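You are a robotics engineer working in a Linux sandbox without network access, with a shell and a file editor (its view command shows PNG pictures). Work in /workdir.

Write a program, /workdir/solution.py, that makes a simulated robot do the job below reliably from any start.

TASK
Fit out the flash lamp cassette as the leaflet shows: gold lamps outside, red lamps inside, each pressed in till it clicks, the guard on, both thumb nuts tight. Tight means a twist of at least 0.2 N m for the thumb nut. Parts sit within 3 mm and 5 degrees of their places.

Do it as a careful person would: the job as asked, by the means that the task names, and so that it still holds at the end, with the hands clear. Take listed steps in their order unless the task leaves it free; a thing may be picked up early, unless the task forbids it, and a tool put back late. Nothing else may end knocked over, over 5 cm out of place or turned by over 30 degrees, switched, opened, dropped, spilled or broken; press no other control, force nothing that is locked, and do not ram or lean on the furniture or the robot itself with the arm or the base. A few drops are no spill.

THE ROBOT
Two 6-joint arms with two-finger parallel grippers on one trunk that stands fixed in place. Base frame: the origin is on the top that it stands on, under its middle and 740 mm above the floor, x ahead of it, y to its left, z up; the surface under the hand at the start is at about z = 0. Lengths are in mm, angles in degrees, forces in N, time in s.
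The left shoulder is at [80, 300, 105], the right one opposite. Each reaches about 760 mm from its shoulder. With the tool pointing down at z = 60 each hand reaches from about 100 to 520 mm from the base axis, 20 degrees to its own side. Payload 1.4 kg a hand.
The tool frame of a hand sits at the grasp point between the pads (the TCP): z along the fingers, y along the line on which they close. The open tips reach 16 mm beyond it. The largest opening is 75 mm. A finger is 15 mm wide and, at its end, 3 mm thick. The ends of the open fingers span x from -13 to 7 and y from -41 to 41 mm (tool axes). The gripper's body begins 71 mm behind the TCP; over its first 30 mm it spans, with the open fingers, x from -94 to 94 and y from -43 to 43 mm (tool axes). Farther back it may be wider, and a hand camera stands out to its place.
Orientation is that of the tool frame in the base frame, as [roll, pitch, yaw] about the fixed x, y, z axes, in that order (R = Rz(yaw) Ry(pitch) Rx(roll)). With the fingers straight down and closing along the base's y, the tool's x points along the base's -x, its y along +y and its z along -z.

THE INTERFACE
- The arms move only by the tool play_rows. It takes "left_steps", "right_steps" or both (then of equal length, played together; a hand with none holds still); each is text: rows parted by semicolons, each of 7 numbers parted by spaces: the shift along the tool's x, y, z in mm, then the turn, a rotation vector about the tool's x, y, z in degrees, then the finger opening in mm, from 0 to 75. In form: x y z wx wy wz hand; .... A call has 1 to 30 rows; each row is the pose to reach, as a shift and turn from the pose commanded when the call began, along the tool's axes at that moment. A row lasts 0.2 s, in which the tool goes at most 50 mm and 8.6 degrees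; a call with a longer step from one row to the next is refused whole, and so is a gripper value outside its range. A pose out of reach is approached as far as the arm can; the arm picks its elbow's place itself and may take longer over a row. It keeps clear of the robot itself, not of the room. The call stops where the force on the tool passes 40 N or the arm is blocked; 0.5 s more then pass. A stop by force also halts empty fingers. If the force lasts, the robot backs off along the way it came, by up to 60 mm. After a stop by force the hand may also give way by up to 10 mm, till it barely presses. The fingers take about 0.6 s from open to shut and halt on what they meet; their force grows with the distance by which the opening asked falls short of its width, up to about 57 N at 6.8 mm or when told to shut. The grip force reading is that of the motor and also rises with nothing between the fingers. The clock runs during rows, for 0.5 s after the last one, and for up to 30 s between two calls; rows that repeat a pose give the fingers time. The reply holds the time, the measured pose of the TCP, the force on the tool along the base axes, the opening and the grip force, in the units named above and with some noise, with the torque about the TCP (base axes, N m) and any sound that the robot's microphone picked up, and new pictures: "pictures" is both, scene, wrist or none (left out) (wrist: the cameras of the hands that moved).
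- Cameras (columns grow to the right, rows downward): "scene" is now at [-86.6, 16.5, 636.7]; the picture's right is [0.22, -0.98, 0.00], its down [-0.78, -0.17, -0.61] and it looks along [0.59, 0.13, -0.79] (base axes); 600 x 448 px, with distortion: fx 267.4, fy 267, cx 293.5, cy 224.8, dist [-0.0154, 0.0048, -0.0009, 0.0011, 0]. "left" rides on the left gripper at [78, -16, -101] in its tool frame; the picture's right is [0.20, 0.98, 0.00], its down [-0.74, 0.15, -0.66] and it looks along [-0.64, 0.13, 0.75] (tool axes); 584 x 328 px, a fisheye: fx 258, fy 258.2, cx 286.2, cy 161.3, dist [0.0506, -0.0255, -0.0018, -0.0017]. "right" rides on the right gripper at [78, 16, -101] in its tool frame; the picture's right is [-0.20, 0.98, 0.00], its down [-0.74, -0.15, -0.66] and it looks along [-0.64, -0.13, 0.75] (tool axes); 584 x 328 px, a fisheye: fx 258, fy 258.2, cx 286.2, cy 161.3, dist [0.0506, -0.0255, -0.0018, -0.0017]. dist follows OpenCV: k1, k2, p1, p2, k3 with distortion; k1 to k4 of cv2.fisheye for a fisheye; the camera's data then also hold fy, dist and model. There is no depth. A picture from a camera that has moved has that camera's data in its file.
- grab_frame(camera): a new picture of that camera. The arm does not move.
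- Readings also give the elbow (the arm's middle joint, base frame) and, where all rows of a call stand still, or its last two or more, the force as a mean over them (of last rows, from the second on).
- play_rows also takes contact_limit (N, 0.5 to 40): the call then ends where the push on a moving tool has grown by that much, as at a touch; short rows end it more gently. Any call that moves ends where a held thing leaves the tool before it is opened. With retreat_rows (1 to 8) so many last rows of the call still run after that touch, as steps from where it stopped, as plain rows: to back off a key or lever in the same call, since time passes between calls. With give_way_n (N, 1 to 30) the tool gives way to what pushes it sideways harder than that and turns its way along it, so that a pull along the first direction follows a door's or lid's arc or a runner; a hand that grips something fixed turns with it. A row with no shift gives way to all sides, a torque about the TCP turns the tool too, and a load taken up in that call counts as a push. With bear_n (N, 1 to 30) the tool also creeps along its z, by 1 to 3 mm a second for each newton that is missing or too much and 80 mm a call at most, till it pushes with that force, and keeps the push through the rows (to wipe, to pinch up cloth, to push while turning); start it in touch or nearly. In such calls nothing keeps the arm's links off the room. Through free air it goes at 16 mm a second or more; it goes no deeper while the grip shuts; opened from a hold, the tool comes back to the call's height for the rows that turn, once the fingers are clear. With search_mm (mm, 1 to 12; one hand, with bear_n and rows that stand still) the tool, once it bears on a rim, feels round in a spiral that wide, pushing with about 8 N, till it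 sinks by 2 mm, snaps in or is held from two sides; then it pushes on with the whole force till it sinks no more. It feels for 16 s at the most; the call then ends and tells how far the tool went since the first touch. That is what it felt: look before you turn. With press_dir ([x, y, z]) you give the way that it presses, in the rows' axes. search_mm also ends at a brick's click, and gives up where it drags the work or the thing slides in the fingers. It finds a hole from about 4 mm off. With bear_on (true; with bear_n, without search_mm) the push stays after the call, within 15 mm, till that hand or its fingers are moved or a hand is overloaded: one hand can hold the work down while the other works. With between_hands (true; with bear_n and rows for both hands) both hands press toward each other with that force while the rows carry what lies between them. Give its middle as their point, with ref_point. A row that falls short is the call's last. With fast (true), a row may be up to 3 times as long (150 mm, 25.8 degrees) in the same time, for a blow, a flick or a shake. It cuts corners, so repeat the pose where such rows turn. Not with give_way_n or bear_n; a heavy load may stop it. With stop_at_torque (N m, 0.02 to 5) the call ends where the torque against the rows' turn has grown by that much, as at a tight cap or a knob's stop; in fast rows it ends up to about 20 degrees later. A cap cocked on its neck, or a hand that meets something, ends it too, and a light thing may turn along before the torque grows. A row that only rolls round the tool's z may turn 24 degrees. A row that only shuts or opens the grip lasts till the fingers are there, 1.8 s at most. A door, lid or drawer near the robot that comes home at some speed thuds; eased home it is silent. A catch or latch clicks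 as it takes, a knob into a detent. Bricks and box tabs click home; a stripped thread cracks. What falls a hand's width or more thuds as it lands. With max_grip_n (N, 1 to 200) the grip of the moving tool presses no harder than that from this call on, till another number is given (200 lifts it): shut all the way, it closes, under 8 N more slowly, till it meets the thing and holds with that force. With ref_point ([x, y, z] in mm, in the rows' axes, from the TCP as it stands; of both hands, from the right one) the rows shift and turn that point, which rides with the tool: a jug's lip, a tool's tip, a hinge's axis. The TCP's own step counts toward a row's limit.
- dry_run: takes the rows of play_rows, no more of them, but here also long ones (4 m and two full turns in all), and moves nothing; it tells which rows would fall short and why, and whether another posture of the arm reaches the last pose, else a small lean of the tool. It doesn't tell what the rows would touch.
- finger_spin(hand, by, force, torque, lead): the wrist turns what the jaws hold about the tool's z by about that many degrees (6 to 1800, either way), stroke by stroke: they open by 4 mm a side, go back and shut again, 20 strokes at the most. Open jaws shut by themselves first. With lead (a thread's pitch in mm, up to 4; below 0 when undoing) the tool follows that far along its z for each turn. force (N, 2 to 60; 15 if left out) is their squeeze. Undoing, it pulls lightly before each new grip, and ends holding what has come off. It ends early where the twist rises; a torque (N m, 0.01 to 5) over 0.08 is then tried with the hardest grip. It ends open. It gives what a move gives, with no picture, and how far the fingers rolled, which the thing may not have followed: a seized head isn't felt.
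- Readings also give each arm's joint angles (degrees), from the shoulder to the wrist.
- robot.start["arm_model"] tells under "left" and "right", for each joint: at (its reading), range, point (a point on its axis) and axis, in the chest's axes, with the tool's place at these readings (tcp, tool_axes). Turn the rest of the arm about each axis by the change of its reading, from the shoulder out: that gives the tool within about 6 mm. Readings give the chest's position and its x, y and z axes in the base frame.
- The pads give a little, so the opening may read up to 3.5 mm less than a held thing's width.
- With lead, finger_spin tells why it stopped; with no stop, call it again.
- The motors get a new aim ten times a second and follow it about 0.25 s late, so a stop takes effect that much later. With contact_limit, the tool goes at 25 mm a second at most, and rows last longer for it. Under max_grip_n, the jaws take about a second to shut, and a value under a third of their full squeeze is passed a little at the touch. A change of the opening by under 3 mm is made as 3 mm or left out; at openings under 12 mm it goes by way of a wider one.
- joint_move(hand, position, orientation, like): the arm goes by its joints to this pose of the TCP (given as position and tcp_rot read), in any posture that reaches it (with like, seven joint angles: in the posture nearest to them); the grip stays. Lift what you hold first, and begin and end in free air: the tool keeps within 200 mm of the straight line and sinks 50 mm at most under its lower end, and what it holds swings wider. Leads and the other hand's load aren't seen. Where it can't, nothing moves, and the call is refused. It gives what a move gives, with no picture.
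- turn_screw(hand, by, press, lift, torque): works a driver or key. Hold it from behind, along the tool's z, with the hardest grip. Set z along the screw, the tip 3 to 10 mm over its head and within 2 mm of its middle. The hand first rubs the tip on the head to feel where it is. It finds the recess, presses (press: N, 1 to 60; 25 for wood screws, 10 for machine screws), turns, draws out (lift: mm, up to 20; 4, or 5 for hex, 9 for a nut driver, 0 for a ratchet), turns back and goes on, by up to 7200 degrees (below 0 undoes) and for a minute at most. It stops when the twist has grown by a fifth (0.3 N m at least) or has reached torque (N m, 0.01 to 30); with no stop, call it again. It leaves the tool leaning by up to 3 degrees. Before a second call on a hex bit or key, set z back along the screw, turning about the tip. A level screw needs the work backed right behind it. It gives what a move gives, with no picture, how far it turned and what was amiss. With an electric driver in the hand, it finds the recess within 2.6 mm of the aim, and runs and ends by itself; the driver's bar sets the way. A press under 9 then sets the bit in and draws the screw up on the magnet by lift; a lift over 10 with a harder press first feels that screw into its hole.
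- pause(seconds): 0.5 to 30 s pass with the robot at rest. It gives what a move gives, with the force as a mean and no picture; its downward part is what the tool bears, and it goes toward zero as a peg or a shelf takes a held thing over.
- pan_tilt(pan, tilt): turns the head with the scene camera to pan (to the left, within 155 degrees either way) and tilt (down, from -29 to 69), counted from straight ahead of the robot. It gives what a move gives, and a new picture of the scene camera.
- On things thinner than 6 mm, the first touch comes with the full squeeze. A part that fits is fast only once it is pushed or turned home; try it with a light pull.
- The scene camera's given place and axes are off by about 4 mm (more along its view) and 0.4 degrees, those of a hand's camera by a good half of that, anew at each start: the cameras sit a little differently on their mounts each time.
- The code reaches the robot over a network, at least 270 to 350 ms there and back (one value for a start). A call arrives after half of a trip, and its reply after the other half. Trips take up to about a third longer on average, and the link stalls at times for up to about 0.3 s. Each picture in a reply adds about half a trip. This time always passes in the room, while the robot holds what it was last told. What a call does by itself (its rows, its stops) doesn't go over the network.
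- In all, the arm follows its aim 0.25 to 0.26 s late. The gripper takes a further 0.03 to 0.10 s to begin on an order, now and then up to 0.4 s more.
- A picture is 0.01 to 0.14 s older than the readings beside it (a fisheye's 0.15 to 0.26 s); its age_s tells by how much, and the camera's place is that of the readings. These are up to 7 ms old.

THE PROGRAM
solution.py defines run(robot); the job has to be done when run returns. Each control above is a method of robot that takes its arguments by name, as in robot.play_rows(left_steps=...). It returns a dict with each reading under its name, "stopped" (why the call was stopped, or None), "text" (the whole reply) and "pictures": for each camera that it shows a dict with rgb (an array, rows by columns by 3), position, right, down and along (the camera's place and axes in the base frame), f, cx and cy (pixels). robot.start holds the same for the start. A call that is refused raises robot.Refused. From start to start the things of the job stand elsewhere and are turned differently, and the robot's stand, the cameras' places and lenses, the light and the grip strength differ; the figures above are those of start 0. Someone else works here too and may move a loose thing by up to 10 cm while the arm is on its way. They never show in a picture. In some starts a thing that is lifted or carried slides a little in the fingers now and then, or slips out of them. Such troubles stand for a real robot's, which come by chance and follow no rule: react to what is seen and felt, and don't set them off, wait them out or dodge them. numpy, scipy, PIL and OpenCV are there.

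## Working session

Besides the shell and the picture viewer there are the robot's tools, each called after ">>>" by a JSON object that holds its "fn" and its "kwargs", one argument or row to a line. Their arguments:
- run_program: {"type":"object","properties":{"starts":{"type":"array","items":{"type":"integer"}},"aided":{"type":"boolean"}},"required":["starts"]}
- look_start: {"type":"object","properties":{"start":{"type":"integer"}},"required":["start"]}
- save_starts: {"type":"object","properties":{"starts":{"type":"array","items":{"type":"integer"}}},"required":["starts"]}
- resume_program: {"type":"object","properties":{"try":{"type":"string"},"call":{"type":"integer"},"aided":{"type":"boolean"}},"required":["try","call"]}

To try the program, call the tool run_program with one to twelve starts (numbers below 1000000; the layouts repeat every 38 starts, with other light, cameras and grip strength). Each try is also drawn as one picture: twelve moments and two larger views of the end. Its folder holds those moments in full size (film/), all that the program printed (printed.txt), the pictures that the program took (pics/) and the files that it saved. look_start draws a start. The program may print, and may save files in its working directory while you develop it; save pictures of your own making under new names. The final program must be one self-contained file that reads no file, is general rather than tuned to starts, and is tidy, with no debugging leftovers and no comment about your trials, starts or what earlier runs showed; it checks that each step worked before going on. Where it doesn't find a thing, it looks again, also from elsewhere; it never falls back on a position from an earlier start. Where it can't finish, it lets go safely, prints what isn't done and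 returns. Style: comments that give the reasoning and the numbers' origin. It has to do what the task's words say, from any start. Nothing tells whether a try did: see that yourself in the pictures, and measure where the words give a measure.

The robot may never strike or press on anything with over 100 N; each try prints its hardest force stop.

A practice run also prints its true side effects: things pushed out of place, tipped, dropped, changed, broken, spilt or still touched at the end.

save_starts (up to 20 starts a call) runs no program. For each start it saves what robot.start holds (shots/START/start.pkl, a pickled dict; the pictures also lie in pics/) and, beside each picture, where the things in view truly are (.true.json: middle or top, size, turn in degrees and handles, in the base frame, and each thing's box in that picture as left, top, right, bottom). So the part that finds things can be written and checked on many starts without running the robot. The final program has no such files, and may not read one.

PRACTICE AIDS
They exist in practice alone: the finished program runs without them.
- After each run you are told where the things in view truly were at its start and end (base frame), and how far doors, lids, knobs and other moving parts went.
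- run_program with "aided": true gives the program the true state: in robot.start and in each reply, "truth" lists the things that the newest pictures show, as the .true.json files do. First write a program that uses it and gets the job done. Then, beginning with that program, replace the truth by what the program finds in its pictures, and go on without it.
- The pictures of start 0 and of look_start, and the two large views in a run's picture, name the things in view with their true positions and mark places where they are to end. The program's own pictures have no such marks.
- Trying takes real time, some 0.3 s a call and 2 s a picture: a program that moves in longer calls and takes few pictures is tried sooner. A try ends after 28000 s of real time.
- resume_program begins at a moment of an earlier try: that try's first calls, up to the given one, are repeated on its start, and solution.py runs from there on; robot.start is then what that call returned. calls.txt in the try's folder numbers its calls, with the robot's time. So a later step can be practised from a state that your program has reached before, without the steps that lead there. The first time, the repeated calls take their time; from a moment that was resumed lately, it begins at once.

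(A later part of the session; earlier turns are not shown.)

```bash
cd /workdir && cat src/c_*
```

```text
# ---------------------------------------------------------------- pictures

TABLE_RGB = np.array([80.0, 100.0, 89.0])   # the green top in a camera without a cast


class View:
    """One picture: its lens, its colour classes and, as a function of the filter's
    state, the camera's pose. `masks` are (shape, pose in the camera's axes) of the hand."""

    def __init__(self, picture, camera, state, masks=(), table=TABLE_RGB):
        self.camera, self.masks = camera, masks
        self.rgb = picture["rgb"].astype(np.float32)
        self.focal = np.array([picture["f"], picture["fy"]])
        self.middle = np.array([picture["cx"], picture["cy"]])
        self.dist, self.fisheye = picture["dist"], picture["model"] == "fisheye"
        self.usable = self._usable_pixels()
        self.table = self._table_colour(camera(state), table)
        self.classes = self._classes(cv2.GaussianBlur(self.rgb, (0, 0), 0.6) * TABLE_RGB / self.table)

    def pixels(self, points):
        """Picture positions of points given in the camera's axes (OpenCV's two lens models)."""
        side, depth, k = points[..., :2], points[..., 2], self.dist
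        if self.fisheye:
            angle = np.arctan2(length(side), depth)
            a2 = np.minimum(angle, 1.4) ** 2
            spot = unit(side) * (angle * (1 + a2 * (k[0] + a2 * (k[1] + a2 * (k[2] + a2 * k[3])))))[..., None]
        else:
            spot = np.clip(side / np.maximum(depth, 1)[..., None], -2, 2)
            r2 = (spot ** 2).sum(-1, keepdims=True)
            skew = np.array([k[3], k[2]])
            spot = spot * (1 + r2 * (k[0] + r2 * (k[1] + r2 * k[4])) + 2 * (spot @ skew)[..., None]) + r2 * skew
        return spot * self.focal + self.middle

    @staticmethod
    def sample(image, pixels):
        return map_coordinates(image, [pixels[..., 1], pixels[..., 0]], order=1)

    def _usable_pixels(self):
        """All but the rim, the fisheye's black corners and what the hand covers."""
        rows, columns = np.indices(self.rgb.shape[:2])
        usable = np.zeros(rows.shape, np.float32)
        usable[3:-3, 3:-3] = 1
        if self.fisheye:
            usable[np.hypot(columns - self.middle[0], rows - self.middle[1]) > 280] = 0
        for shape, frame in self.masks:
            for points in shape.pieces:
                # Straight edges bend in a fisheye, so their middles are projected too.
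                middles = ((points[:, None] + points) / 2).reshape(-1, 3)
                outline = cv2.convexHull(self.pixels(carry(frame, middles)).round().astype(np.int32))
                cv2.fillConvexPoly(usable, outline, 0)
        return usable

    def _table_colour(self, camera, otherwise):
        """Cast and exposure differ, so the greenish pixels that fall on the table set the white."""
        spots = self.pixels(carry(inverse(camera), grid(range(100, 620, 12), range(-450, 560, 12), [0])))
        spots = spots[self.sample(self.usable, spots) > 0.5].astype(int)
        colours = cv2.blur(self.rgb, (5, 5))[spots[:, 1], spots[:, 0]] + 1
        red, green, blue = np.log(colours).T
        excess = green - (red + blue) / 2       # 0.16 on the table under any cast, near 0 on grey
        on_table = (excess > 0.11) & (excess < 0.3) & (np.abs(red - blue) < 0.6) & (colours[:, 1] > 50)
        return np.median(colours[on_table], axis=0) if on_table.sum() > 100 else otherwise

    @staticmethod
    def _classes(rgb):
        """How well each pixel fits each colour class, from 0 to 1. The limits lie between the
        parts' colours: log(G/R), log(G/B) is (0.2, 0.1) on the table, (-1.5, -0.1) on a red
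        lamp, (-0.3, 1.2) on brass or a gold lamp, (0.6, -0.6) on a bar and about 0 on grey."""
        red, green, blue = np.moveaxis(np.log(rgb + 8), -1, 0)
        level = rgb.mean(-1) / TABLE_RGB.mean()
        out = {"blue": ramp(blue - red, 0.35, 0.8) * ramp(blue - green, 0.05, 0.3),
               "gold": ramp(green - blue, 0.2, 0.6) * ramp(red - green, 0.9, 0.6) * ramp(red - blue, 0.1, 0.4),
               "red": ramp(red - green, 0.1, 0.6) * ramp(green - blue, 0.6, 0.3)}
        plain = 1 - np.maximum.reduce(list(out.values()))
        out["table"] = plain * ramp(green - red, 0.07, 0.15) * ramp(level, 0.4, 0.55) * ramp(level, 1.8, 1.5)
        # Darkness goes on beyond 1, so that a black part still stands out from its shadow.
        out["dark"] = plain * np.maximum(2 * np.log(0.85 / (level + 0.01)), 0) * (1 - out["table"])
        out["pale"] = plain * ramp(level, 0.6, 0.9) * (1 - out["table"])
        out["hole"] = 1 - out["pale"]
        # A cap's top is brighter than all round it but the reflector, and 0.11 yellower than that.
        out["cream"] = plain * np.maximum(6 * (np.minimum(red, green) - blue) + 1.5 * np.log(level + 0.01), 0)
        out["nut"] = np.maximum(out["dark"], out["gold"])       # a toppled one shows its brass collar
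        # Edges need only a step in a class: a contact is greyer than its cap, a bore darker than its nut.
        out["contact"], out["bore"] = -out["cream"], -2 * np.log(level + 0.01)
        return out

    def edges(self, spots, outward, colours, reach):
        """Seek where each spot's colour class ends, within its reach in pixels along its outward
        direction. Gives the distances and which of them were found."""
        most = np.ceil(reach.max(initial=1))
        steps = np.arange(-most - 1.5, most + 1.6, 0.5)
        lines = spots[:, None] + outward[:, None] * steps[:, None]
        profile = np.zeros(lines.shape[:2])
        for colour in set(colours):
            profile[colours == colour] = self.sample(self.classes[colour], lines[colours == colour])
        away = np.abs(steps[3:-3]) / reach[:, None]
        drop = (profile[:, :-6] - profile[:, 6:]) * (away <= 1)
        best = (drop - 0.2 * away).argmax(1)
        distance = steps[3:-3][best]
        # To a fraction of a pixel, the edge is where the colour is half way between its sides.
        across = np.arange(-2, 2.1, 0.5)
        for _ in range(2):
            lines = spots[:, None] + outward[:, None] * (distance[:, None] + across)[..., None]
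            rgb = np.stack([self.sample(self.rgb[..., c], lines) for c in range(3)], -1)
            rgb -= rgb[:, -1:]
            inner = np.clip((rgb * rgb[:, :1]).sum(2) / ((rgb[:, :1] ** 2).sum(2) + 1e-6), 0, 1)
            distance = distance + np.clip(0.25 * (inner[:, 1:] + inner[:, :-1]).sum(1) - 2, -1, 1)
        return distance, drop[np.arange(len(best)), best] > 0.4

    def plan_view(self, camera, xs, ys, z, colour):
        """A colour class laid on a level plane: 1 for it, -1 against it, 0 where unseen."""
        points = np.stack(np.broadcast_arrays(xs[:, None], ys[None], float(z)), -1)
        spots = self.pixels(carry(inverse(camera), points)).astype(np.float32)
        evidence = ((2 * np.minimum(self.classes[colour], 1) - 1) * self.usable).astype(np.float32)
        return cv2.remap(evidence, spots[..., 0], spots[..., 1], cv2.INTER_LINEAR)


def mirrored(xs, ys):
    return np.unique(np.concatenate([grid(xs, ys) * signs for signs in grid(ENDS, ENDS)]), axis=0)


def circle(radius, count):
    return drum(radius, [0], sides=count)[:, :2]


def lamp_pattern(colour):
    return [(0.35, colour, 1, mirrored(range(6, 84, 12), [0])),
            (0.30, "pale", 5, mirrored((93, 98, 103), [0])),
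            (0.20, "table", 0, mirrored(range(10, 80, 20), [14])),
            (0.15, "table", 0, mirrored([124], (0, 6)))]


# What a part looks like from above: (weight, colour class, height, spots). A weight below
# zero wants the class absent. The weights of a pattern add up to 1, a perfect score.
PATTERNS = {
    "red": lamp_pattern("red"),
    "gold": lamp_pattern("gold"),
    "cassette": [(0.30, "blue", 38, mirrored((119, 131), range(10, 80, 15))),
                 (0.20, "blue", 38, mirrored((119, 125, 131), (90, 99))),
                 (-0.15, "blue", 38, mirrored((119, 125, 131), (112, 120))),
                 (-0.15, "blue", 42, mirrored((108, 142), range(10, 100, 20))),
                 (-0.20, "table", 20, mirrored(range(10, 80, 20), range(10, 100, 20)))],
    "guard": [(0.30, "dark", 15, mirrored([0], range(6, 95, 11))),
              (0.35, "pale", 1, mirrored((119, 131), range(10, 95, 14))),
              (0.20, "table", 1, mirrored((32, 85, 105), (0, 38, 76))),
              (0.15, "table", 1, np.concatenate([mirrored([143], range(10, 95, 28)), mirrored((0, 125), [112])]))],
    "guarded": [(0.25, "dark", 55, mirrored([0], range(6, 95, 11))),
                (0.25, "pale", 44, mirrored((119, 131), range(24, 95, 14))),
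                (0.20, "red", 25, mirrored(range(40, 84, 12), (0, 38))),
                (0.15, "gold", 25, mirrored(range(40, 84, 12), [76])),
                (0.15, "table", 0, np.concatenate([mirrored([175], range(10, 95, 28)), mirrored((0, 100), [140])]))],
    "nut": [(0.5, "nut", 14, np.concatenate([circle(5, 4), circle(10, 8)])),
            (0.5, "table", 14, circle(24, 16))],
    # The leaflet's frame is at the middle of its foot, with y toward the robot.
    "leaflet": [(0.35, "table", 0, grid(range(-200, 201, 25), [14])),
                (0.20, "table", 0, grid((-230, 230), (0, -20))),
                (-0.25, "table", 12, grid(range(-200, 201, 25), [-6])),
                (-0.20, "table", 40, grid((-195, 195), (-21, -30)))],
}


def search(view, camera, kind, level, low, high, count=1, step=3.0):
    """The best matches of a part's pattern between two corners, its frame at height `level`,
    as (score, pose), best first."""
    pattern = PATTERNS[kind]
    radius = max(length(spots).max() for *_, spots in pattern)
    rim = int(radius / step) + 1
    xs, ys = (np.arange(low[i] - rim * step, high[i] + rim * step, step) for i in (0, 1))
    layers = [view.plan_view(camera, xs, ys, level + z, colour) * (weight / len(spots))
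              for weight, colour, z, spots in pattern]
    rows, columns = len(xs) - 2 * rim, len(ys) - 2 * rim
    best, best_yaw = np.full((rows, columns), -1, np.float32), np.zeros((rows, columns))
    for yaw in [0] if kind == "nut" else np.arange(0, 180, 2.0):
        score = np.zeros_like(best)
        for layer, (*_, spots) in zip(layers, pattern):
            for i, j in (spots @ turn(Z * yaw)[:2, :2].T / step).round().astype(int) + rim:
                score += layer[i:i + rows, j:j + columns]
        best_yaw[score > best] = yaw
        best = np.maximum(best, score)
    found = []
    for _ in range(count):
        i, j = np.unravel_index(best.argmax(), best.shape)
        found.append((float(best[i, j]), flat_pose(xs[i + rim], ys[j + rim], level, best_yaw[i, j])))
        # Strike out the weaker matches of the same part: those centred on its outline.
        spots = grid(xs[rim:rim + rows], ys[rim:rim + columns], [level])
        near = np.abs(carry(inverse(found[-1][1]), spots)[:, :2]) < (max(radius, 24), 20)
        best[near.all(1).reshape(best.shape)] = -1
    return found
```

```bash
cd /workdir && cat src/d_* src/e_* src/f_*
```

```text
# ---------------------------------------------------------------- an arm's geometry

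class Linkage:
    """One arm as robot.start["arm_model"] gives it: base turn, three parallel pitch joints,
    wrist yaw and roll. (The model's third joint is locked.)"""

    JOINTS = [0, 1, 3, 4, 5, 6]
    SQUARE = np.array([0.0, 0, 90, 0, 90, 0])    # upper arm upright, all beyond it level
    # The controller keeps the hand off the arm's own foot and upper arm. To 5 mm, dry_run answers
    # as if it kept these balls off two slim boxes (half sizes). A ball is the tool's x, y, z and
    # a radius; on a finger, y counts from the inner face.
    HAND_BALLS = np.array([(88, -20, -138, 46), (71, -19, -119, 51), (-67, -4, -69, 85), (-43, 15, -163, 46)])
    FINGER_BALLS = np.array([(-3, 3, -22, 45), (-8, 14, -69, 48)])
    FOOT_BOX, UPPER_BOX = (8, 80, 57), (18, 5, 137)

    def __init__(self, start, side):
        model, chest = start["arm_model"][side], np.array(start["chest position"], float)
        self.limits, self.at, self.points, axes = (
            np.array(model[key], float)[self.JOINTS] for key in ("range", "at", "point", "axis"))
        self.limits[2, 0] = 28      # the elbow is straight at 14 degrees and hard to steer near that
        self.points, self.axes = self.points + chest, unit(axes)
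        self.tool = pose(model["tcp"] + chest, Rotation.from_matrix(np.array(model["tool_axes"]).T).as_matrix())
        # Restate the model in the square posture, where all axes lie along the base frame's.
        points, axes = self.joint_lines(self.SQUARE)
        tool = self.forward(self.SQUARE)
        self.at, self.points, self.axes = self.SQUARE, points, axes.round()
        self.tool = pose(tool[:3, 3], tool[:3, :3].round())
        self.senses = self.axes.sum(1)      # the two arms count some of their joints in opposite ways
        self.foot = points[0] * (1, 1, 0)
        self.points[:5, 1], self.points[4:, 2] = self.foot[1], points[3, 2]
        self.points[5], self.points[2, 0] = self.points[4], points[1, 0]
        self.shoulder, self.upper, self.fore, self.link = np.diff(
            [self.foot, *self.points[1:5]], axis=0)[:, ::2]
        self.hand = (self.tool[:3, 3] - self.points[4]) @ self.tool[:3, :3]

    def _motions(self, angles):
        motions = [np.eye(4)]
        for point, axis, angle in zip(self.points, self.axes, np.moveaxis(angles - self.at, -1, 0)):
            motions.append(motions[-1] @ about(point, np.multiply.outer(angle, axis)))
        return motions

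    def forward(self, angles):
        return self._motions(angles)[-1] @ self.tool

    def joint_lines(self, angles):
        motions = np.array(self._motions(angles)[:6])
        return (carry(motions, self.points[:, None])[:, 0],
                (motions[:, :3, :3] @ self.axes[..., None])[..., 0])

    def solve(self, tool):
        """Joint angles for tool poses, elbow up; not numbers where out of reach."""
        axes = tool[..., :3, :3]
        wrist = tool[..., :3, 3] - axes @ self.hand - self.foot
        out = unit(wrist * (1, 1, 0))
        fingers = axes[..., 2]
        swing = np.arcsin(np.clip((fingers * np.cross(Z, out)).sum(-1), -1, 1))
        dip = np.arctan2(-fingers[..., 2], (fingers * out).sum(-1))
        ahead = length(wrist[..., :2]) - self.link[0] * np.cos(dip) - self.shoulder[0]
        above = wrist[..., 2] + self.link[0] * np.sin(dip) - self.shoulder[1]
        span, upper, fore = np.hypot(ahead, above), length(self.upper), length(self.fore)
        with np.errstate(invalid="ignore"):
            shoulder = np.arctan2(ahead, above) - np.arccos((upper ** 2 + span ** 2 - fore ** 2) / (2 * upper * span))
            elbow = np.arccos((span ** 2 - upper ** 2 - fore ** 2) / (2 * upper * fore))
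        elbow = elbow + np.arctan2(self.fore[1], self.fore[0]) - np.pi / 2
        back = out * np.sin(dip)[..., None] + np.multiply.outer(np.cos(dip), Z)
        roll = np.arctan2((axes[..., 1] * back).sum(-1), -(axes[..., 0] * back).sum(-1))
        angles = np.stack([np.radians(heading(out)), shoulder, elbow, dip - shoulder - elbow, swing, roll], -1)
        return self.SQUARE + np.degrees(angles) * self.senses

    def room(self, angles):
        """Degrees left to the nearest joint limit."""
        return np.nan_to_num(np.minimum(angles - self.limits[:, 0], self.limits[:, 1] - angles).min(-1), nan=-99)

    def own_room(self, angles, opening):
        """Millimetres left between the hand and the arm's own foot and upper arm."""
        finger = self.FINGER_BALLS + (0, opening / 2, 0, 0)
        balls = np.concatenate([self.HAND_BALLS * (1, np.sign(self.foot[1]), 1, 1), finger, finger * (1, -1, 1, 1)])
        motions = self._motions(angles)
        centres = carry(motions[-1] @ self.tool, balls[:, :3])
        beyond = [np.abs(centres - self.foot) - self.FOOT_BOX,
                  np.abs(carry(inverse(motions[2]), centres) - self.points[1:3].mean(0)) - self.UPPER_BOX]
        return (length(np.maximum(beyond, 0)).min(0) - balls[:, 3]).min(-1)

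    def weight_torques(self, angles):
        """Rough torque of the links' weight about each joint in N m, to which the sag is proportional."""
        points, axes = self.joint_lines(angles)
        hand = carry(self.forward(angles), np.array([[-25, 0, -80]]))[0]
        masses = [(1, 1.4, points[1:3].mean(0)), (2, 1.0, points[2:4].mean(0)),
                  (3, 0.45, points[3:5].mean(0)), (4, 0.4, points[5]), (5, 0.75, hand)]
        return sum(np.where(np.arange(6) <= joint, (np.cross(at - points, -Z) * axes).sum(1), 0) * kg * 0.0098
                   for joint, kg, at in masses)


# ---------------------------------------------------------------- the filter

class Filter:
    """Mean and covariance of all that is estimated, in blocks of numbers."""

    def __init__(self):
        self.x, self.cov = np.zeros(0), np.zeros((0, 0))

    def add(self, spread, mean=0.0):
        block = slice(len(self.x), len(self.x) + len(spread))
        self.x = np.append(self.x, np.broadcast_to(mean, len(spread)))
        self.cov = np.pad(self.cov, (0, len(spread)))
        self.loosen(block, spread)
        return block

    def loosen(self, block, spread, keep=1.0):
        """Keep a share of what is known of a block, and add new doubt."""
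        self.x[block] *= keep
        self.cov[block] *= keep
        self.cov[:, block] *= keep
        self.cov[block, block] += np.diag(np.square(spread))

    def guesses(self, count):
        """The mean, and some other likely states."""
        values, vectors = np.linalg.eigh(self.cov)
        draws = np.random.default_rng(0).normal(size=(count, len(self.x)))
        return [self.x, *(self.x + draws @ (vectors * np.sqrt(np.abs(values))) @ vectors.T)]

    @staticmethod
    def linearise(function, x):
        """A pose that depends on the state, and how a change of the state nudges it."""
        poses = function(x + 0.01 * np.eye(len(x) + 1, len(x), -1))
        return poses[0], gap(poses[0], poses[1:]).T / 0.01

    def solve(self, x, rows, misses):
        """One Gauss-Newton step from x: the state that best fits the prior and
        misses + rows @ change = 0 (unit noise), and its covariance."""
        information = rows.T @ rows
        cov = self.cov @ np.linalg.inv(np.eye(len(x)) + information @ self.cov)
        return self.x + cov @ (information @ (x - self.x) - rows.T @ misses), (cov + cov.T) / 2

    def learn(self, function, noise):
        """Take in that a function of the state has been found to be zero."""
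        values = function(self.x + 0.01 * np.eye(len(self.x) + 1, len(self.x), -1)) / noise
        self.x, self.cov = self.solve(self.x, (values[None, 1:] - values[0]) / 0.01, values[:1])


class Thing:
    """A part and its estimated pose, on the table or riding on a holder (an arm or another part)."""

    def __init__(self, estimate, kind, shape=None):
        self.estimate, self.kind, self.shape = estimate, kind, shape or SHAPES[kind]
        self.block = estimate.add(np.zeros(6))
        self.frame = self.holder = self.pivot = None

    def put(self, frame, spread, holder=None, pivot=(0, 0, 0)):
        """Set its pose, in the holder's frame if it has one, and the doubt about that pose:
        shifts along its own axes and turns about the pivot."""
        self.frame, self.holder, self.pivot = frame, holder, np.array(pivot)
        self.estimate.loosen(self.block, spread, keep=0)

    def doubt(self, spread):
        self.estimate.loosen(self.block, spread)

    def local(self, x=None):
        change = nudge((self.estimate.x if x is None else x)[..., self.block])
        return self.frame @ pose(self.pivot) @ change @ pose(-self.pivot)

    def at(self, x=None):
        return self.holder.at(x) @ self.local(x) if self.holder else self.local(x)


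def visible_outline(view, thing, others, x):
    """The points of a thing's outline that the picture should show as colour edges:
    the points, their pixels, the outward directions there and the colour classes."""
    camera = view.camera(x)
    frame = inverse(camera) @ thing.at(x)
    eye = inverse(frame)[:3, 3]
    pixel = 1 / view.focal[0]
    points, outward, piece = thing.shape.outline(eye, 3 * pixel)
    outward = outward * (length(points - eye) * pixel)[:, None]     # now about a pixel long
    colours = thing.shape.colours[piece]
    probes = np.concatenate([points - 1.5 * outward, points + 2.5 * outward])
    depth, colour = thing.shape.hit(eye, probes)
    for other in others:
        into = inverse(other.at(x)) @ thing.at(x)
        other_depth, other_colour = other.shape.hit(carry(into, eye[None])[0], carry(into, probes))
        colour, depth = np.where(other_depth < depth, other_colour, colour), np.minimum(other_depth, depth)
    (inner, outer), outer_depth = np.split(colour, 2), depth[len(points):]
    seen = (inner == colours) & (outer_depth > 0.98) & ((outer != colours) | np.isinf(outer_depth))
    spots = view.pixels(carry(frame, points))
    across = unit(view.pixels(carry(frame, points + outward)) - spots)
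    # Seen at a slant, the outward direction is no longer square to the edge; make it so.
    along = unit(view.pixels(carry(frame, points + np.cross(unit(points - eye), outward))) - spots)
    across = unit(across - along * (across * along).sum(1, keepdims=True))
    if thing.kind != "finger":
        seen &= np.minimum(*(view.sample(view.usable, spots + 3 * side * across) for side in ENDS)) > 0.9
    return points[seen], spots[seen], across[seen], colours[seen]


def edge_rows(view, thing, points, across, x):
    """Where outline points fall in the picture at state x, and how a change of the state
    moves them across their edges."""
    frame, by_state = Filter.linearise(lambda s: inverse(view.camera(s)) @ thing.at(s), x)
    spots = view.pixels(carry(frame @ nudge(0.01 * np.eye(7, 6, -1)), points))
    return spots[0], ((spots[1:] - spots[0]) * across).sum(2).T / 0.01 @ by_state


# A state that fits a picture, the share of each thing's outline that then lies on an edge,
# and how many more of its outline's points do so than do not.
Fit = namedtuple("Fit", "x cov shares votes")


def fit_outlines(estimate, view, things, scenery, hint=None):
    """Fit the things' outlines to a picture's edges; `scenery` may hide them. A `hint` is the first
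    thing's pose in the camera's axes as a search found it; the fit then starts from there."""
    x = estimate.x.copy()
    for _ in range(0 if hint is None else 3):
        frame, by_state = estimate.linearise(lambda s: inverse(view.camera(s)) @ things[0].at(s), x)
        doubt = np.array([2, 2, 8, 3, 3, 2])    # a search tells x, y and yaw better than the rest
        x = estimate.solve(x, by_state / doubt[:, None], gap(hint, frame) / doubt)[0]
    shares, votes, cov = {}, {}, estimate.cov
    for most in (10, 6, 3, 2) if hint is None else (14, 10, 10, 6, 3, 2):
        pairs = []
        for thing in things:
            others = [other for other in dict.fromkeys(things + scenery) if other is not thing and other.kind != "finger"]
            points, spots, across, colours = visible_outline(view, thing, others, x)
            rows = edge_rows(view, thing, points, across, x)[1]
            doubt = np.sqrt(np.maximum((rows @ estimate.cov * rows).sum(1), 0))
            distance, found = view.edges(spots, across, colours, np.minimum(2 + 2.5 * doubt, most))
            on_edge = (found & (np.abs(distance) < 1.2)).sum()
            shares[thing], votes[thing] = on_edge / max(len(found), 12), 2 * on_edge - len(found)
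            targets = spots + across * distance[:, None]
            pairs.append((thing, *(values[found] for values in (points, across, targets, colours))))
            thing.seen = (spots, across, colours, distance, found, points, shares[thing])  # DEV
        for _ in range(2):
            tables = []
            for thing, points, across, targets, colours in pairs:
                spots, rows = edge_rows(view, thing, points, across, x)
                misses = ((spots - targets) * across).sum(1)
                # Neighbouring points err alike: a thing's points count as 30 good to 0.5 pixels.
                # Far ones count less, as they may belong to some other edge.
                weight = 1 / (0.5 * np.sqrt(max(len(points) / 30, 1) * (1 + (3 * misses / most) ** 2)))
                table = np.column_stack([rows, misses]) * weight[:, None]
                # Blur and gloss swell or shrink all edges of one colour by some 0.4 pixels: discount that.
                for alike in (weight * (colours == colour) for colour in set(colours)):
                    common = (1 - 1 / np.sqrt(1 + 0.4 ** 2 * alike @ alike)) / (alike @ alike)
                    table -= common * np.outer(alike, alike @ table)
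                tables.append(table)
            table = np.concatenate(tables)
            x, cov = estimate.solve(x, table[:, :-1], table[:, -1])
    return Fit(x, cov, shares, votes)


# ---------------------------------------------------------------- an arm

# The hand cameras' usual places in the tool's axes: shift and rotation vector.
MOUNTS = {"left": (78.27, -16.11, -100.57, -34.34, -27.97, 74.70),
          "right": (78.04, 16.29, -100.92, -29.51, -36.26, 96.82)}
SLACK = np.array([0.6, 0.6, 0.6, 0.15, 0.15, 0.15])     # what the error model leaves unexplained


class ArmErrors:
    """Where an arm's tool and camera truly are, given its readings."""

    def __init__(self, start, side, estimate):
        self.side, self.estimate, self.linkage = side, estimate, Linkage(start, side)
        self.offsets = estimate.add([3, 3, 3, 4, 3, 3])
        self.sag = estimate.add([0, 0.04, 0.05, 0.3, 0.3, 0], [0, 0.05, 0.05, 0.45, 0.45, 0])   # degrees per N m
        self.lash = estimate.add([0.06], -0.1)      # the base joint's link trails its motor
        self.stand = estimate.add([8, 4, 3, 0.6, 0.8, 0])
        self.mount = estimate.add([2, 2, 2, 0.25, 0.25, 0.25])
        self.slack = estimate.add(SLACK)
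        self.fingers = [Thing(estimate, "finger", FINGERS[end]) for end in ENDS]
        self.angles, self.table = None, TABLE_RGB

    def note(self, reply, command=None):
        """Take a reply's readings. The command tells which way the base joint is being drawn."""
        self.read = pose(reply[self.side + "_position"],
                         Rotation.from_euler("xyz", reply[self.side + "_tcp_rot"], degrees=True).as_matrix())
        self.width = reply[self.side + "_gripper_width"]
        angles = self.linkage.solve(self.read)
        lag = 0 if command is None else self.linkage.solve(command)[0] - angles[0]
        self.pull = np.clip(np.nan_to_num(lag) / 0.15, -1, 1)
        if self.angles is not None:
            keep = np.exp(-length(angles - self.angles) / 60)
            self.estimate.loosen(self.slack, SLACK * np.sqrt(1 - keep ** 2), keep)
        self.angles, self.torques = angles, self.linkage.weight_torques(angles)
        for end, finger in zip(ENDS, self.fingers):
            finger.put(pose(Y * end * self.width / 2), np.zeros(6), self)

    def _stand(self, x):
        return pose(self.linkage.foot) @ nudge(x[..., self.stand]) @ pose(-self.linkage.foot)

    def _joint_errors(self, x, torques):
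        return x[..., self.offsets] + x[..., self.sag] * torques + x[..., self.lash] * self.pull * np.eye(6)[0]

    def at(self, x=None, angles=None):
        """The tool's true pose now, or roughly what it would be at other joint readings."""
        x = self.estimate.x if x is None else x
        angles = self.angles if angles is None else angles
        tool = self.linkage.forward(angles + self._joint_errors(x, self.torques))
        return self._stand(x) @ tool @ nudge(x[..., self.slack])

    def foot(self):
        """Where the arm's column truly stands."""
        return self.linkage.foot + self.estimate.x[self.stand][:3]

    def tips_height(self, x=None):
        return carry(self.at(x), finger_tips(self.width))[..., 2].min(-1)

    def camera(self, x):
        return self.at(x) @ nudge(MOUNTS[self.side]) @ nudge(x[..., self.mount])

    def view(self, picture):
        x = self.estimate.x
        into_camera = inverse(self.camera(x))
        view = View(picture, self.camera, x, [(f.shape, into_camera @ f.at()) for f in self.fingers], self.table)
        self.table = view.table
        self.estimate.loosen(self.slack, SLACK / 4)
        return view
```

```bash
cd /workdir && cat src/g_* src/h_*
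```

```text
class Arm(ArmErrors):
    """Moves one arm to true poses."""

    ROW_MM, ROW_DEGREES, MOST_ROWS = 45.0, 8.0, 30      # a little inside play_rows' limits
    STIFFNESS = np.array([1.4, 1.4, 1.4, 0.17, 0.17, 0.17])     # N m per degree, from force and joint readings

    def __init__(self, robot, side, estimate):
        super().__init__(robot.start, side, estimate)
        self.robot, self.opening = robot, 75.0
        self.note(robot.start)
        self.command, self.reply = self.read, robot.start
        self.load, self.taken_at, self.clicks = None, None, 0
        # The hand's corners in the tool's axes: those of the gripper's body and of the camera's case.
        self.body = np.concatenate([grid((-94, -45, 5), (-43, 43), [-71]),
                                    carry(nudge(MOUNTS[side]), grid((-21, 21), (-21, 21), (-23, 0)))])
        # Joint angles from which the base can turn freely, high over all that lies on the table.
        self.cruise = self.linkage.solve(hand_pose(self.linkage.foot + (300, 0, 135), 0, 10))

    def angles_for(self, tool):
        """The joint readings at which the tool truly is at this pose."""
        x = self.estimate.x
        angles = self.linkage.solve(inverse(self._stand(x)) @ tool)
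        if np.isnan(angles).any():
            raise Trouble(f"a pose is out of the {self.side} arm's reach")
        angles -= x[self.offsets] + x[self.sag] * self.linkage.weight_torques(angles)
        keep = np.exp(-length(angles - self.angles) / 60)
        finer = self.linkage.solve(self.linkage.forward(angles) @ inverse(nudge(keep * x[self.slack])))
        return np.where(np.isnan(finer).any(), angles, finer)

    def aim(self, tool):
        """The read pose to command for a true pose."""
        return self.linkage.forward(self.angles_for(tool))

    def postures(self, tools):
        """The true and, roughly, the read joint angles at these poses. Both count where room is
        short: the controller's limits go by the readings, while stops and bodies do not."""
        x = self.estimate.x
        angles = self.linkage.solve(inverse(self._stand(x)) @ tools)
        return np.array([angles, angles - x[self.offsets]])

    def room(self, tools):
        return self.linkage.room(self.postures(tools)).min(0)

    def own_room(self, tools, opening):
        true, read = self.linkage.own_room(self.postures(tools), opening)
        return np.minimum(true + 10, read)      # the controller keeps at least that much to spare

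    def _rows(self, poses):
        return {self.side + "_steps": "; ".join(
            " ".join(f"{value:.2f}" for value in (*row, self.opening)) for row in gap(self.command, np.array(poses)))}

    def first_short(self, poses):
        """The number of the first read pose that the controller would not reach, or None."""
        short = re.search(r"fall short: row (\d+)", self.robot.dry_run(**self._rows(poses))["text"])
        return short and int(short[1]) - 1

    def play(self, poses, opening=None, look=False, free=True, may_stop=False, **options):
        """Play read poses as rows, and give the last reply.

        Rows count from the commanded pose, which is not reported. While the tool is `free`,
        we take that pose to lie most of the way to the reading: then the next move also undoes
        most of this one's lag. In touch, that would only make it push harder each time."""
        self.opening = self.opening if opening is None else opening
        for first in range(0, len(poses), self.MOST_ROWS):
            part = poses[first:first + self.MOST_ROWS]
            last = first + self.MOST_ROWS >= len(poses)
            self.reply = self.robot.play_rows(
                pictures="wrist" if look and last else "none", **self._rows(part), **options)
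            self.note(self.reply, part[-1])
            lag = gap(self.read, part[-1])
            short = "out of reach" in self.reply["text"] and (length(lag[:3]) > 10 or length(lag[3:]) > 4)
            mishap = self.reply["stopped"] or (free and short and "short of its goal")
            trust = 0.0 if mishap else 0.3 if last and free else 1.0
            self.command = self.read @ nudge(trust * lag)
            self.clicks += "snap" in str(self.reply.get("heard"))
            trace(self, len(part), options)  # DEV
            if mishap:
                break
        if self.load and (self.width < self.load.width - 4 or "left the tool" in (self.reply["stopped"] or "")):
            part, self.load = self.load, None
            part.lose()
            raise Trouble(f"the {part.name} has slipped out of the fingers")
        if mishap and not may_stop:
            raise Trouble(f"the {self.side} arm was {mishap}")
        return self.reply

    def rows_along(self, poses, speed):
        """Rows that follow a finely given path, as fast as allowed, easing in and out."""
        steps = gap(poses[:-1], poses[1:])
        cost = np.cumsum(np.maximum(length(steps[:, :3]) / self.ROW_MM, length(steps[:, 3:]) / self.ROW_DEGREES))
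        pace = np.r_[0.5, np.ones(int(cost[-1] / speed)), 0.5]
        marks = np.cumsum(pace) / pace.sum() * cost[-1]
        places = np.interp(marks, np.r_[0, cost], np.arange(len(poses)))
        before = np.minimum(places.astype(int), len(steps) - 1)
        return list(poses[before] @ nudge(steps[before] * (places - before)[:, None]))

    def arrive(self, rows, settle=False, **options):
        """Play rows and come to rest. Friction holds the joints up to half a degree short.
        To `settle`, a fading shake lets them creep to the command, to about 0.5 mm at the tool."""
        shake = 0.6 * np.linspace(1, 0.15, 8) * np.resize([1, -1], 8)
        shaken = self.linkage.forward(self.linkage.solve(rows[-1]) + np.outer(shake, [1, 1, -1, 1, 1, 1]))
        return self.play(rows + list(shaken) * settle + [rows[-1]] * 2, **options)

    def slide(self, tool, speed=0.5, **options):
        """Go in a straight line."""
        steps = np.linspace(0, 1, 12)[:, None] * gap(self.command, self.aim(tool))
        return self.arrive(self.rows_along(self.command @ nudge(steps), speed), **options)

    def joint_path(self, postures):
        postures = [self.angles, *postures]
        return np.concatenate([np.linspace(a, b, 25) for a, b in zip(postures, postures[1:])])

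    def swing(self, postures, **options):
        """Go by the joints through the postures."""
        poses = self.linkage.forward(self.joint_path(postures))
        poses[0] = self.command
        return self.arrive(self.rows_along(poses, 1.0), **options)

    def stay(self, rows=3, **options):
        return self.play([self.command] * rows, free=False, **options)

    def push(self, touch, start, end, **options):
        """Go from one downward force to another. `touch` is the command that barely touches.

        Each joint is a spring, so each is wound by its share of the force. A command that only went
        deeper would bend the soft wrist and pry sideways; this one also unwinds to a known pose."""
        angles = self.linkage.solve(touch)
        points, axes = self.linkage.joint_lines(angles)
        levers = (np.cross(touch[:3, 3] - points, -Z) * axes).sum(1) / 1000
        forces = np.linspace(start, end, int(abs(end - start) / 4) + 2)[1:]
        rows = self.linkage.forward(angles + np.outer(forces, levers / self.STIFFNESS))
        return self.arrive(list(rows), free=False, **options)

    def twist(self):
        """The torque in N m against a clockwise turn. It is taken about the tool's z, where the
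        roll joint alone bears it: the other joints' friction would swamp it."""
        return -float(np.array(self.reply[self.side + "_torque"]) @ self.read[:3, 2])

    def picture(self):
        """The hand camera's view, from the last reply if that has one."""
        pictures = self.reply.get("pictures") or {}
        if self.side not in pictures:
            pictures = self.robot.grab_frame(camera=self.side)["pictures"]
        return self.view(pictures[self.side])


# ---------------------------------------------------------------- the parts and their grips

SEEN_FROM_AFAR = np.array([8, 8, 0.3, 0.1, 0.1, 3])     # the scene camera's errors; the table fixes the rest
MOVED = np.array([60, 60, 0, 0, 0, 25])                 # someone may move a thing by up to 10 cm


def grip_poses(spots, yaw, pitch, roll, width, level):
    """Tool poses, in a part's frame, with the spots in the middle of the pads and the shut
    fingers' tips on the table, `level` below. The table thus fixes how deep the grip is."""
    tools = hand_pose(np.zeros(3), yaw, pitch, roll)
    # A finger's middle line starts 0.75 mm off the tool's axis at the tip and slants at 0.44.
    middle_line = carry(tools, np.array([[0.75, 0, TIP], [0.75 - 0.44, 0, TIP - 1]]))
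    tip, upward = middle_line[:, 0], middle_line[:, 1] - middle_line[:, 0]
    corners = carry(tools, finger_tips(width))
    depth = (spots[:, 2] + level + corners[..., 2].min(1) - tip[:, 2]) / upward[:, 2]
    return pose(spots - tip - depth[:, None] * upward) @ tools


# How to handle a part that lies in one way: the turns that leave it looking the same, the tool
# poses that hold it, their costs, and those that lay it down again, upright or nearer to that.
Rest = namedtuple("Rest", "turns grips costs releases")


class Piece(Thing):
    """A thing of the job. Each sort states, in its own frame:

    level: the frame's height when it lies on the table
    extent: half its length and width, and its top
    turns: the turns that leave it looking the same
    least_score: a search that scores less has found something else
    """
    level, turns = 0.0, pose(rotation=turn(np.outer([0, 180], Z)))

    @property
    def pattern(self):
        return self.kind

    @property
    def shapes(self):
        """The shapes in which it may be found lying."""
        return [self.shape]

    def alike(self, frame):
        """Of the poses that look like this one, the nearest to its own."""
        frames = frame @ self.turns
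        return frames[length(gap(self.at(), frames)[:, 3:]).argmin()]


class Cassette(Piece):
    least_score, guard = 0.35, None

    @property
    def pattern(self):
        return "guarded" if self.guard else "cassette"

    def marks(self):
        """What tells its place in a picture: the guard hides most of its edges."""
        return [self, self.guard] if self.guard else [self]

    @property
    def extent(self):
        return 135.0, 104.0, BAR_TOP + STRIP_TOP + NUT_TOP if self.guard else STUD_TOP


class Part(Piece):
    """A piece to be fitted. Each sort also states:

    grips, grip_costs: the ways to hold it, and how much worse each is than the best
    seat_costs: how much worse again each is for seating it
    width, opening: of the fingers on it, and round it
    shove: how far it may lie off when the jaws have shut on it, as a shift and a turn
    play: how far it may creep in the jaws from one look to the next
    slip: how far it may slide in the jaws and still be held
    rim: how high over its place it first touches the cassette
    entered: a height over its place that it gets below only by the right way in
    pins: the points that have to meet the cassette
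    way_in: the poses, from its place, through which it is let down till it touches
    """
    seat_costs, way_in = 0, [pose(-2 * Z)]

    def __init__(self, estimate, kind, cassette, place):
        super().__init__(estimate, kind)
        self.cassette, self.place = cassette, pose(place)
        self.done = self.fallen = False
        self.rests = {self.shape: Rest(self.turns, self.grips, self.grip_costs, self.grips), **dict(self.toppled_rests())}

    def toppled_rests(self):
        """The other ways in which it can lie after a fall, as (shape, rest)."""
        return []

    @property
    def shapes(self):
        return list(self.rests)

    @property
    def upright(self):
        return self.shape is SHAPES[self.kind]

    def expect(self, frame):
        """Take it to lie upright at a pose that is known only roughly."""
        self.shape = SHAPES[self.kind]
        self.put(frame, SEEN_FROM_AFAR)

    def lose(self):
        """Take it to have fallen from where it was last."""
        self.put(self.at(), np.zeros(6))
        self.fallen = True

    def seat(self):
        return self.cassette.at() @ self.place

    def off_seat(self):
        """How far each of its pins is from where it belongs, in the seat's axes."""
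        return carry(inverse(self.seat()) @ self.at(), self.pins) - self.pins

    def corners(self):
        long, wide, top = self.extent
        return grid((-long, 0, long), (-wide, 0, wide), (-self.level, top))


class Lamp(Part):
    level, extent, least_score = CAP_HALF_HEIGHT, (LAMP_HALF, CAP_HALF_WIDTH, CAP_HALF_HEIGHT), 0.45
    width, opening, rim, entered = 11.0, 30.0, 14.0, 5.5    # 2 on the clips, 8 on the wall behind them
    pins = grid((-98, 98), [0], [0])
    shove, play, slip = np.array([[2, 1, 0.2, 0.2, 0.1, 0.7], [1.5, 0.1, 0.15, 0, 0.2, 0.1], [4, 0.3, 3, 0, 3, 0.5]])
    # The walls leave it 1 mm of play lengthwise, less than the camera's error. So the near cap
    # goes in first and is drawn back against its wall; then the far one follows.
    way_in = [pose((x, 0, z)) @ about(-98 * X, -tilt * Y) for x, z, tilt in ((2, 2, 3.5), (-4.5, 0, 3.5), (-3, -2, 0))]
    # Held off its middle toward the camera, both caps show. The round tube lets the hand lean.
    _back, _pitch, _roll = grid((30, 42, 54, 66), range(-10, 31, 5), range(-24, 25, 6)).T
    grips = grip_poses(np.outer(-_back, X), 0, _pitch, _roll, width, level)
    _lean = ((_pitch - 12) / 25) ** 2 + (_roll / 17) ** 2
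    grip_costs = ((_back - 40) / 35) ** 2 + _lean
    seat_costs = 3 * (_lean > 0.75)     # from there on a finger hides the far cap

    @property
    def name(self):
        return self.kind + " lamp"

    def toppled_rests(self):
        # Turned by 75 degrees, well past its caps' edges at 48, it falls onto its underside.
        # The hand leans one way to take it and the other way to let it go.
        end, back, pitch, lean = grid(ENDS, (30, 42, 54), (0, 10, 20), (24, 30)).T
        axis = (CAP_HALF_WIDTH - CAP_HALF_HEIGHT) * Z
        for side in ENDS:
            grips = grip_poses(axis - np.outer(end * back, X), 90 - 90 * end, pitch, end * side * lean, self.width, self.level)
            releases = raised(about(axis, -75 * side * X) @ grips, 2)
            yield lamp_shape(self.kind, side), Rest(pose()[None], grips, ((pitch - 10) / 25) ** 2, releases)


class Guard(Part):
    name = "guard"
    extent, least_score = (135.0, 98.0, HANDLE_TOP), 0.4
    width, opening, rim, entered = 13.7, 40.0, STUD_TOP - BAR_TOP, 4.0
    pins = grid((-STUD_X, STUD_X), [0], [0])
    shove, play, slip = np.array([[1, 2, 0.2, 0.1, 0.1, 0.7], [0.1, 0.7, 0.2, 0.3, 0.3, 0.1], [0.5, 4, 3, 3, 2, 1]])
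    # By the handle, between two wires; at its middle it hangs level. A hand that leans across
    # the handle tilts it, but reaches farther: that will do to fetch it nearer.
    _back, _pitch, _roll = grid((0, SLOT_PITCH), range(-10, 31, 4), range(-15, 16, 5)).T
    grips = grip_poses(np.outer(-_back, Y) + 12 * Z, 90, _pitch, _roll, width, 0)
    grip_costs = (_back / 35) ** 2 + ((_pitch - 8) / 25) ** 2 + (_roll / 8) ** 2
    seat_costs = np.where(_roll == 0, 0, np.inf)


class Nut(Part):
    name = "thumb nut"
    extent, least_score = (NUT_RADIUS, NUT_RADIUS, NUT_TOP), 0.8
    width, opening, rim, entered = 25.6, 44.0, 4.0, 2.0
    turns = pose(rotation=turn(np.outer(np.arange(0, -360, -10), Z)))      # clockwise, as it tightens
    pins, down = np.zeros((1, 3)), BAR_TOP + STRIP_TOP      # down: its height when tight
    shove, play, slip = np.array([[2, 1, 0.2, 0, 0, 0], [0.5, 0.1, 0.15, 0.1, 0.2, 0], [4, 0.5, 3, 1, 4, 0]])
    _pitch = np.arange(-40.0, 41, 5)
    # Fingers that point back lie nearly flat: they hold it as well 8 mm nearer to their tips,
    # and so reach it right beside a column.
    grips = grip_poses(np.outer(8 * ramp(_pitch, 0, -25), X) + NUT_MIDDLE * Z, 0, _pitch, 0, width, 0)
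    grip_costs = (_pitch / 22) ** 2

    def toppled_rests(self):
        # It may lean on its collar, stand on its rim or lie on its head. A hand near the table can
        # turn it by 76 degrees, which tips it from its head onto its rim and from there upright.
        # The table: its tilt, the height of its head's middle, the turn back and the height then.
        side, pitch = grid((0, 180), range(-38, 39, 4)).T
        for tilt, height, back, then in ((45, 13, 45, 12.5), (90, 13.4, 76, 14), (180, 5.5, 76, 14)):
            for yaw in [0] if tilt == 180 else range(0, 360, 60):
                frame, middle = flat_pose(0, 0, 0, yaw), height * Z
                shape = nut_shape(frame @ pose(middle, turn(Y * tilt)) @ pose(-NUT_MIDDLE * Z))
                grips = grip_poses(np.tile(middle, (len(side), 1)), side, pitch, 0, self.width, 0)
                releases = raised(about(middle, -Y * back) @ grips, then - height)
                yield shape, Rest(self.turns if tilt == 180 else pose()[None], frame @ grips, 0 * pitch, releases)


SORTS = {"red": Lamp, "gold": Lamp, "guard": Guard, "nut": Nut}

# The leaflet's steps in its order, with each part's place in the cassette's frame.
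# A nut's place is where it rests on the stud's thread, before it is turned.
STEPS = ([("red", (0, SLOT_PITCH * slot, SEAT_Z)) for slot in (0, -1, 1)]
         + [("gold", (0, SLOT_PITCH * slot, SEAT_Z)) for slot in (-2, 2)]
         + [("guard", (0, 0, BAR_TOP))]
         + [("nut", (STUD_X * end, 0, STUD_TOP - Nut.rim)) for end in ENDS])
```

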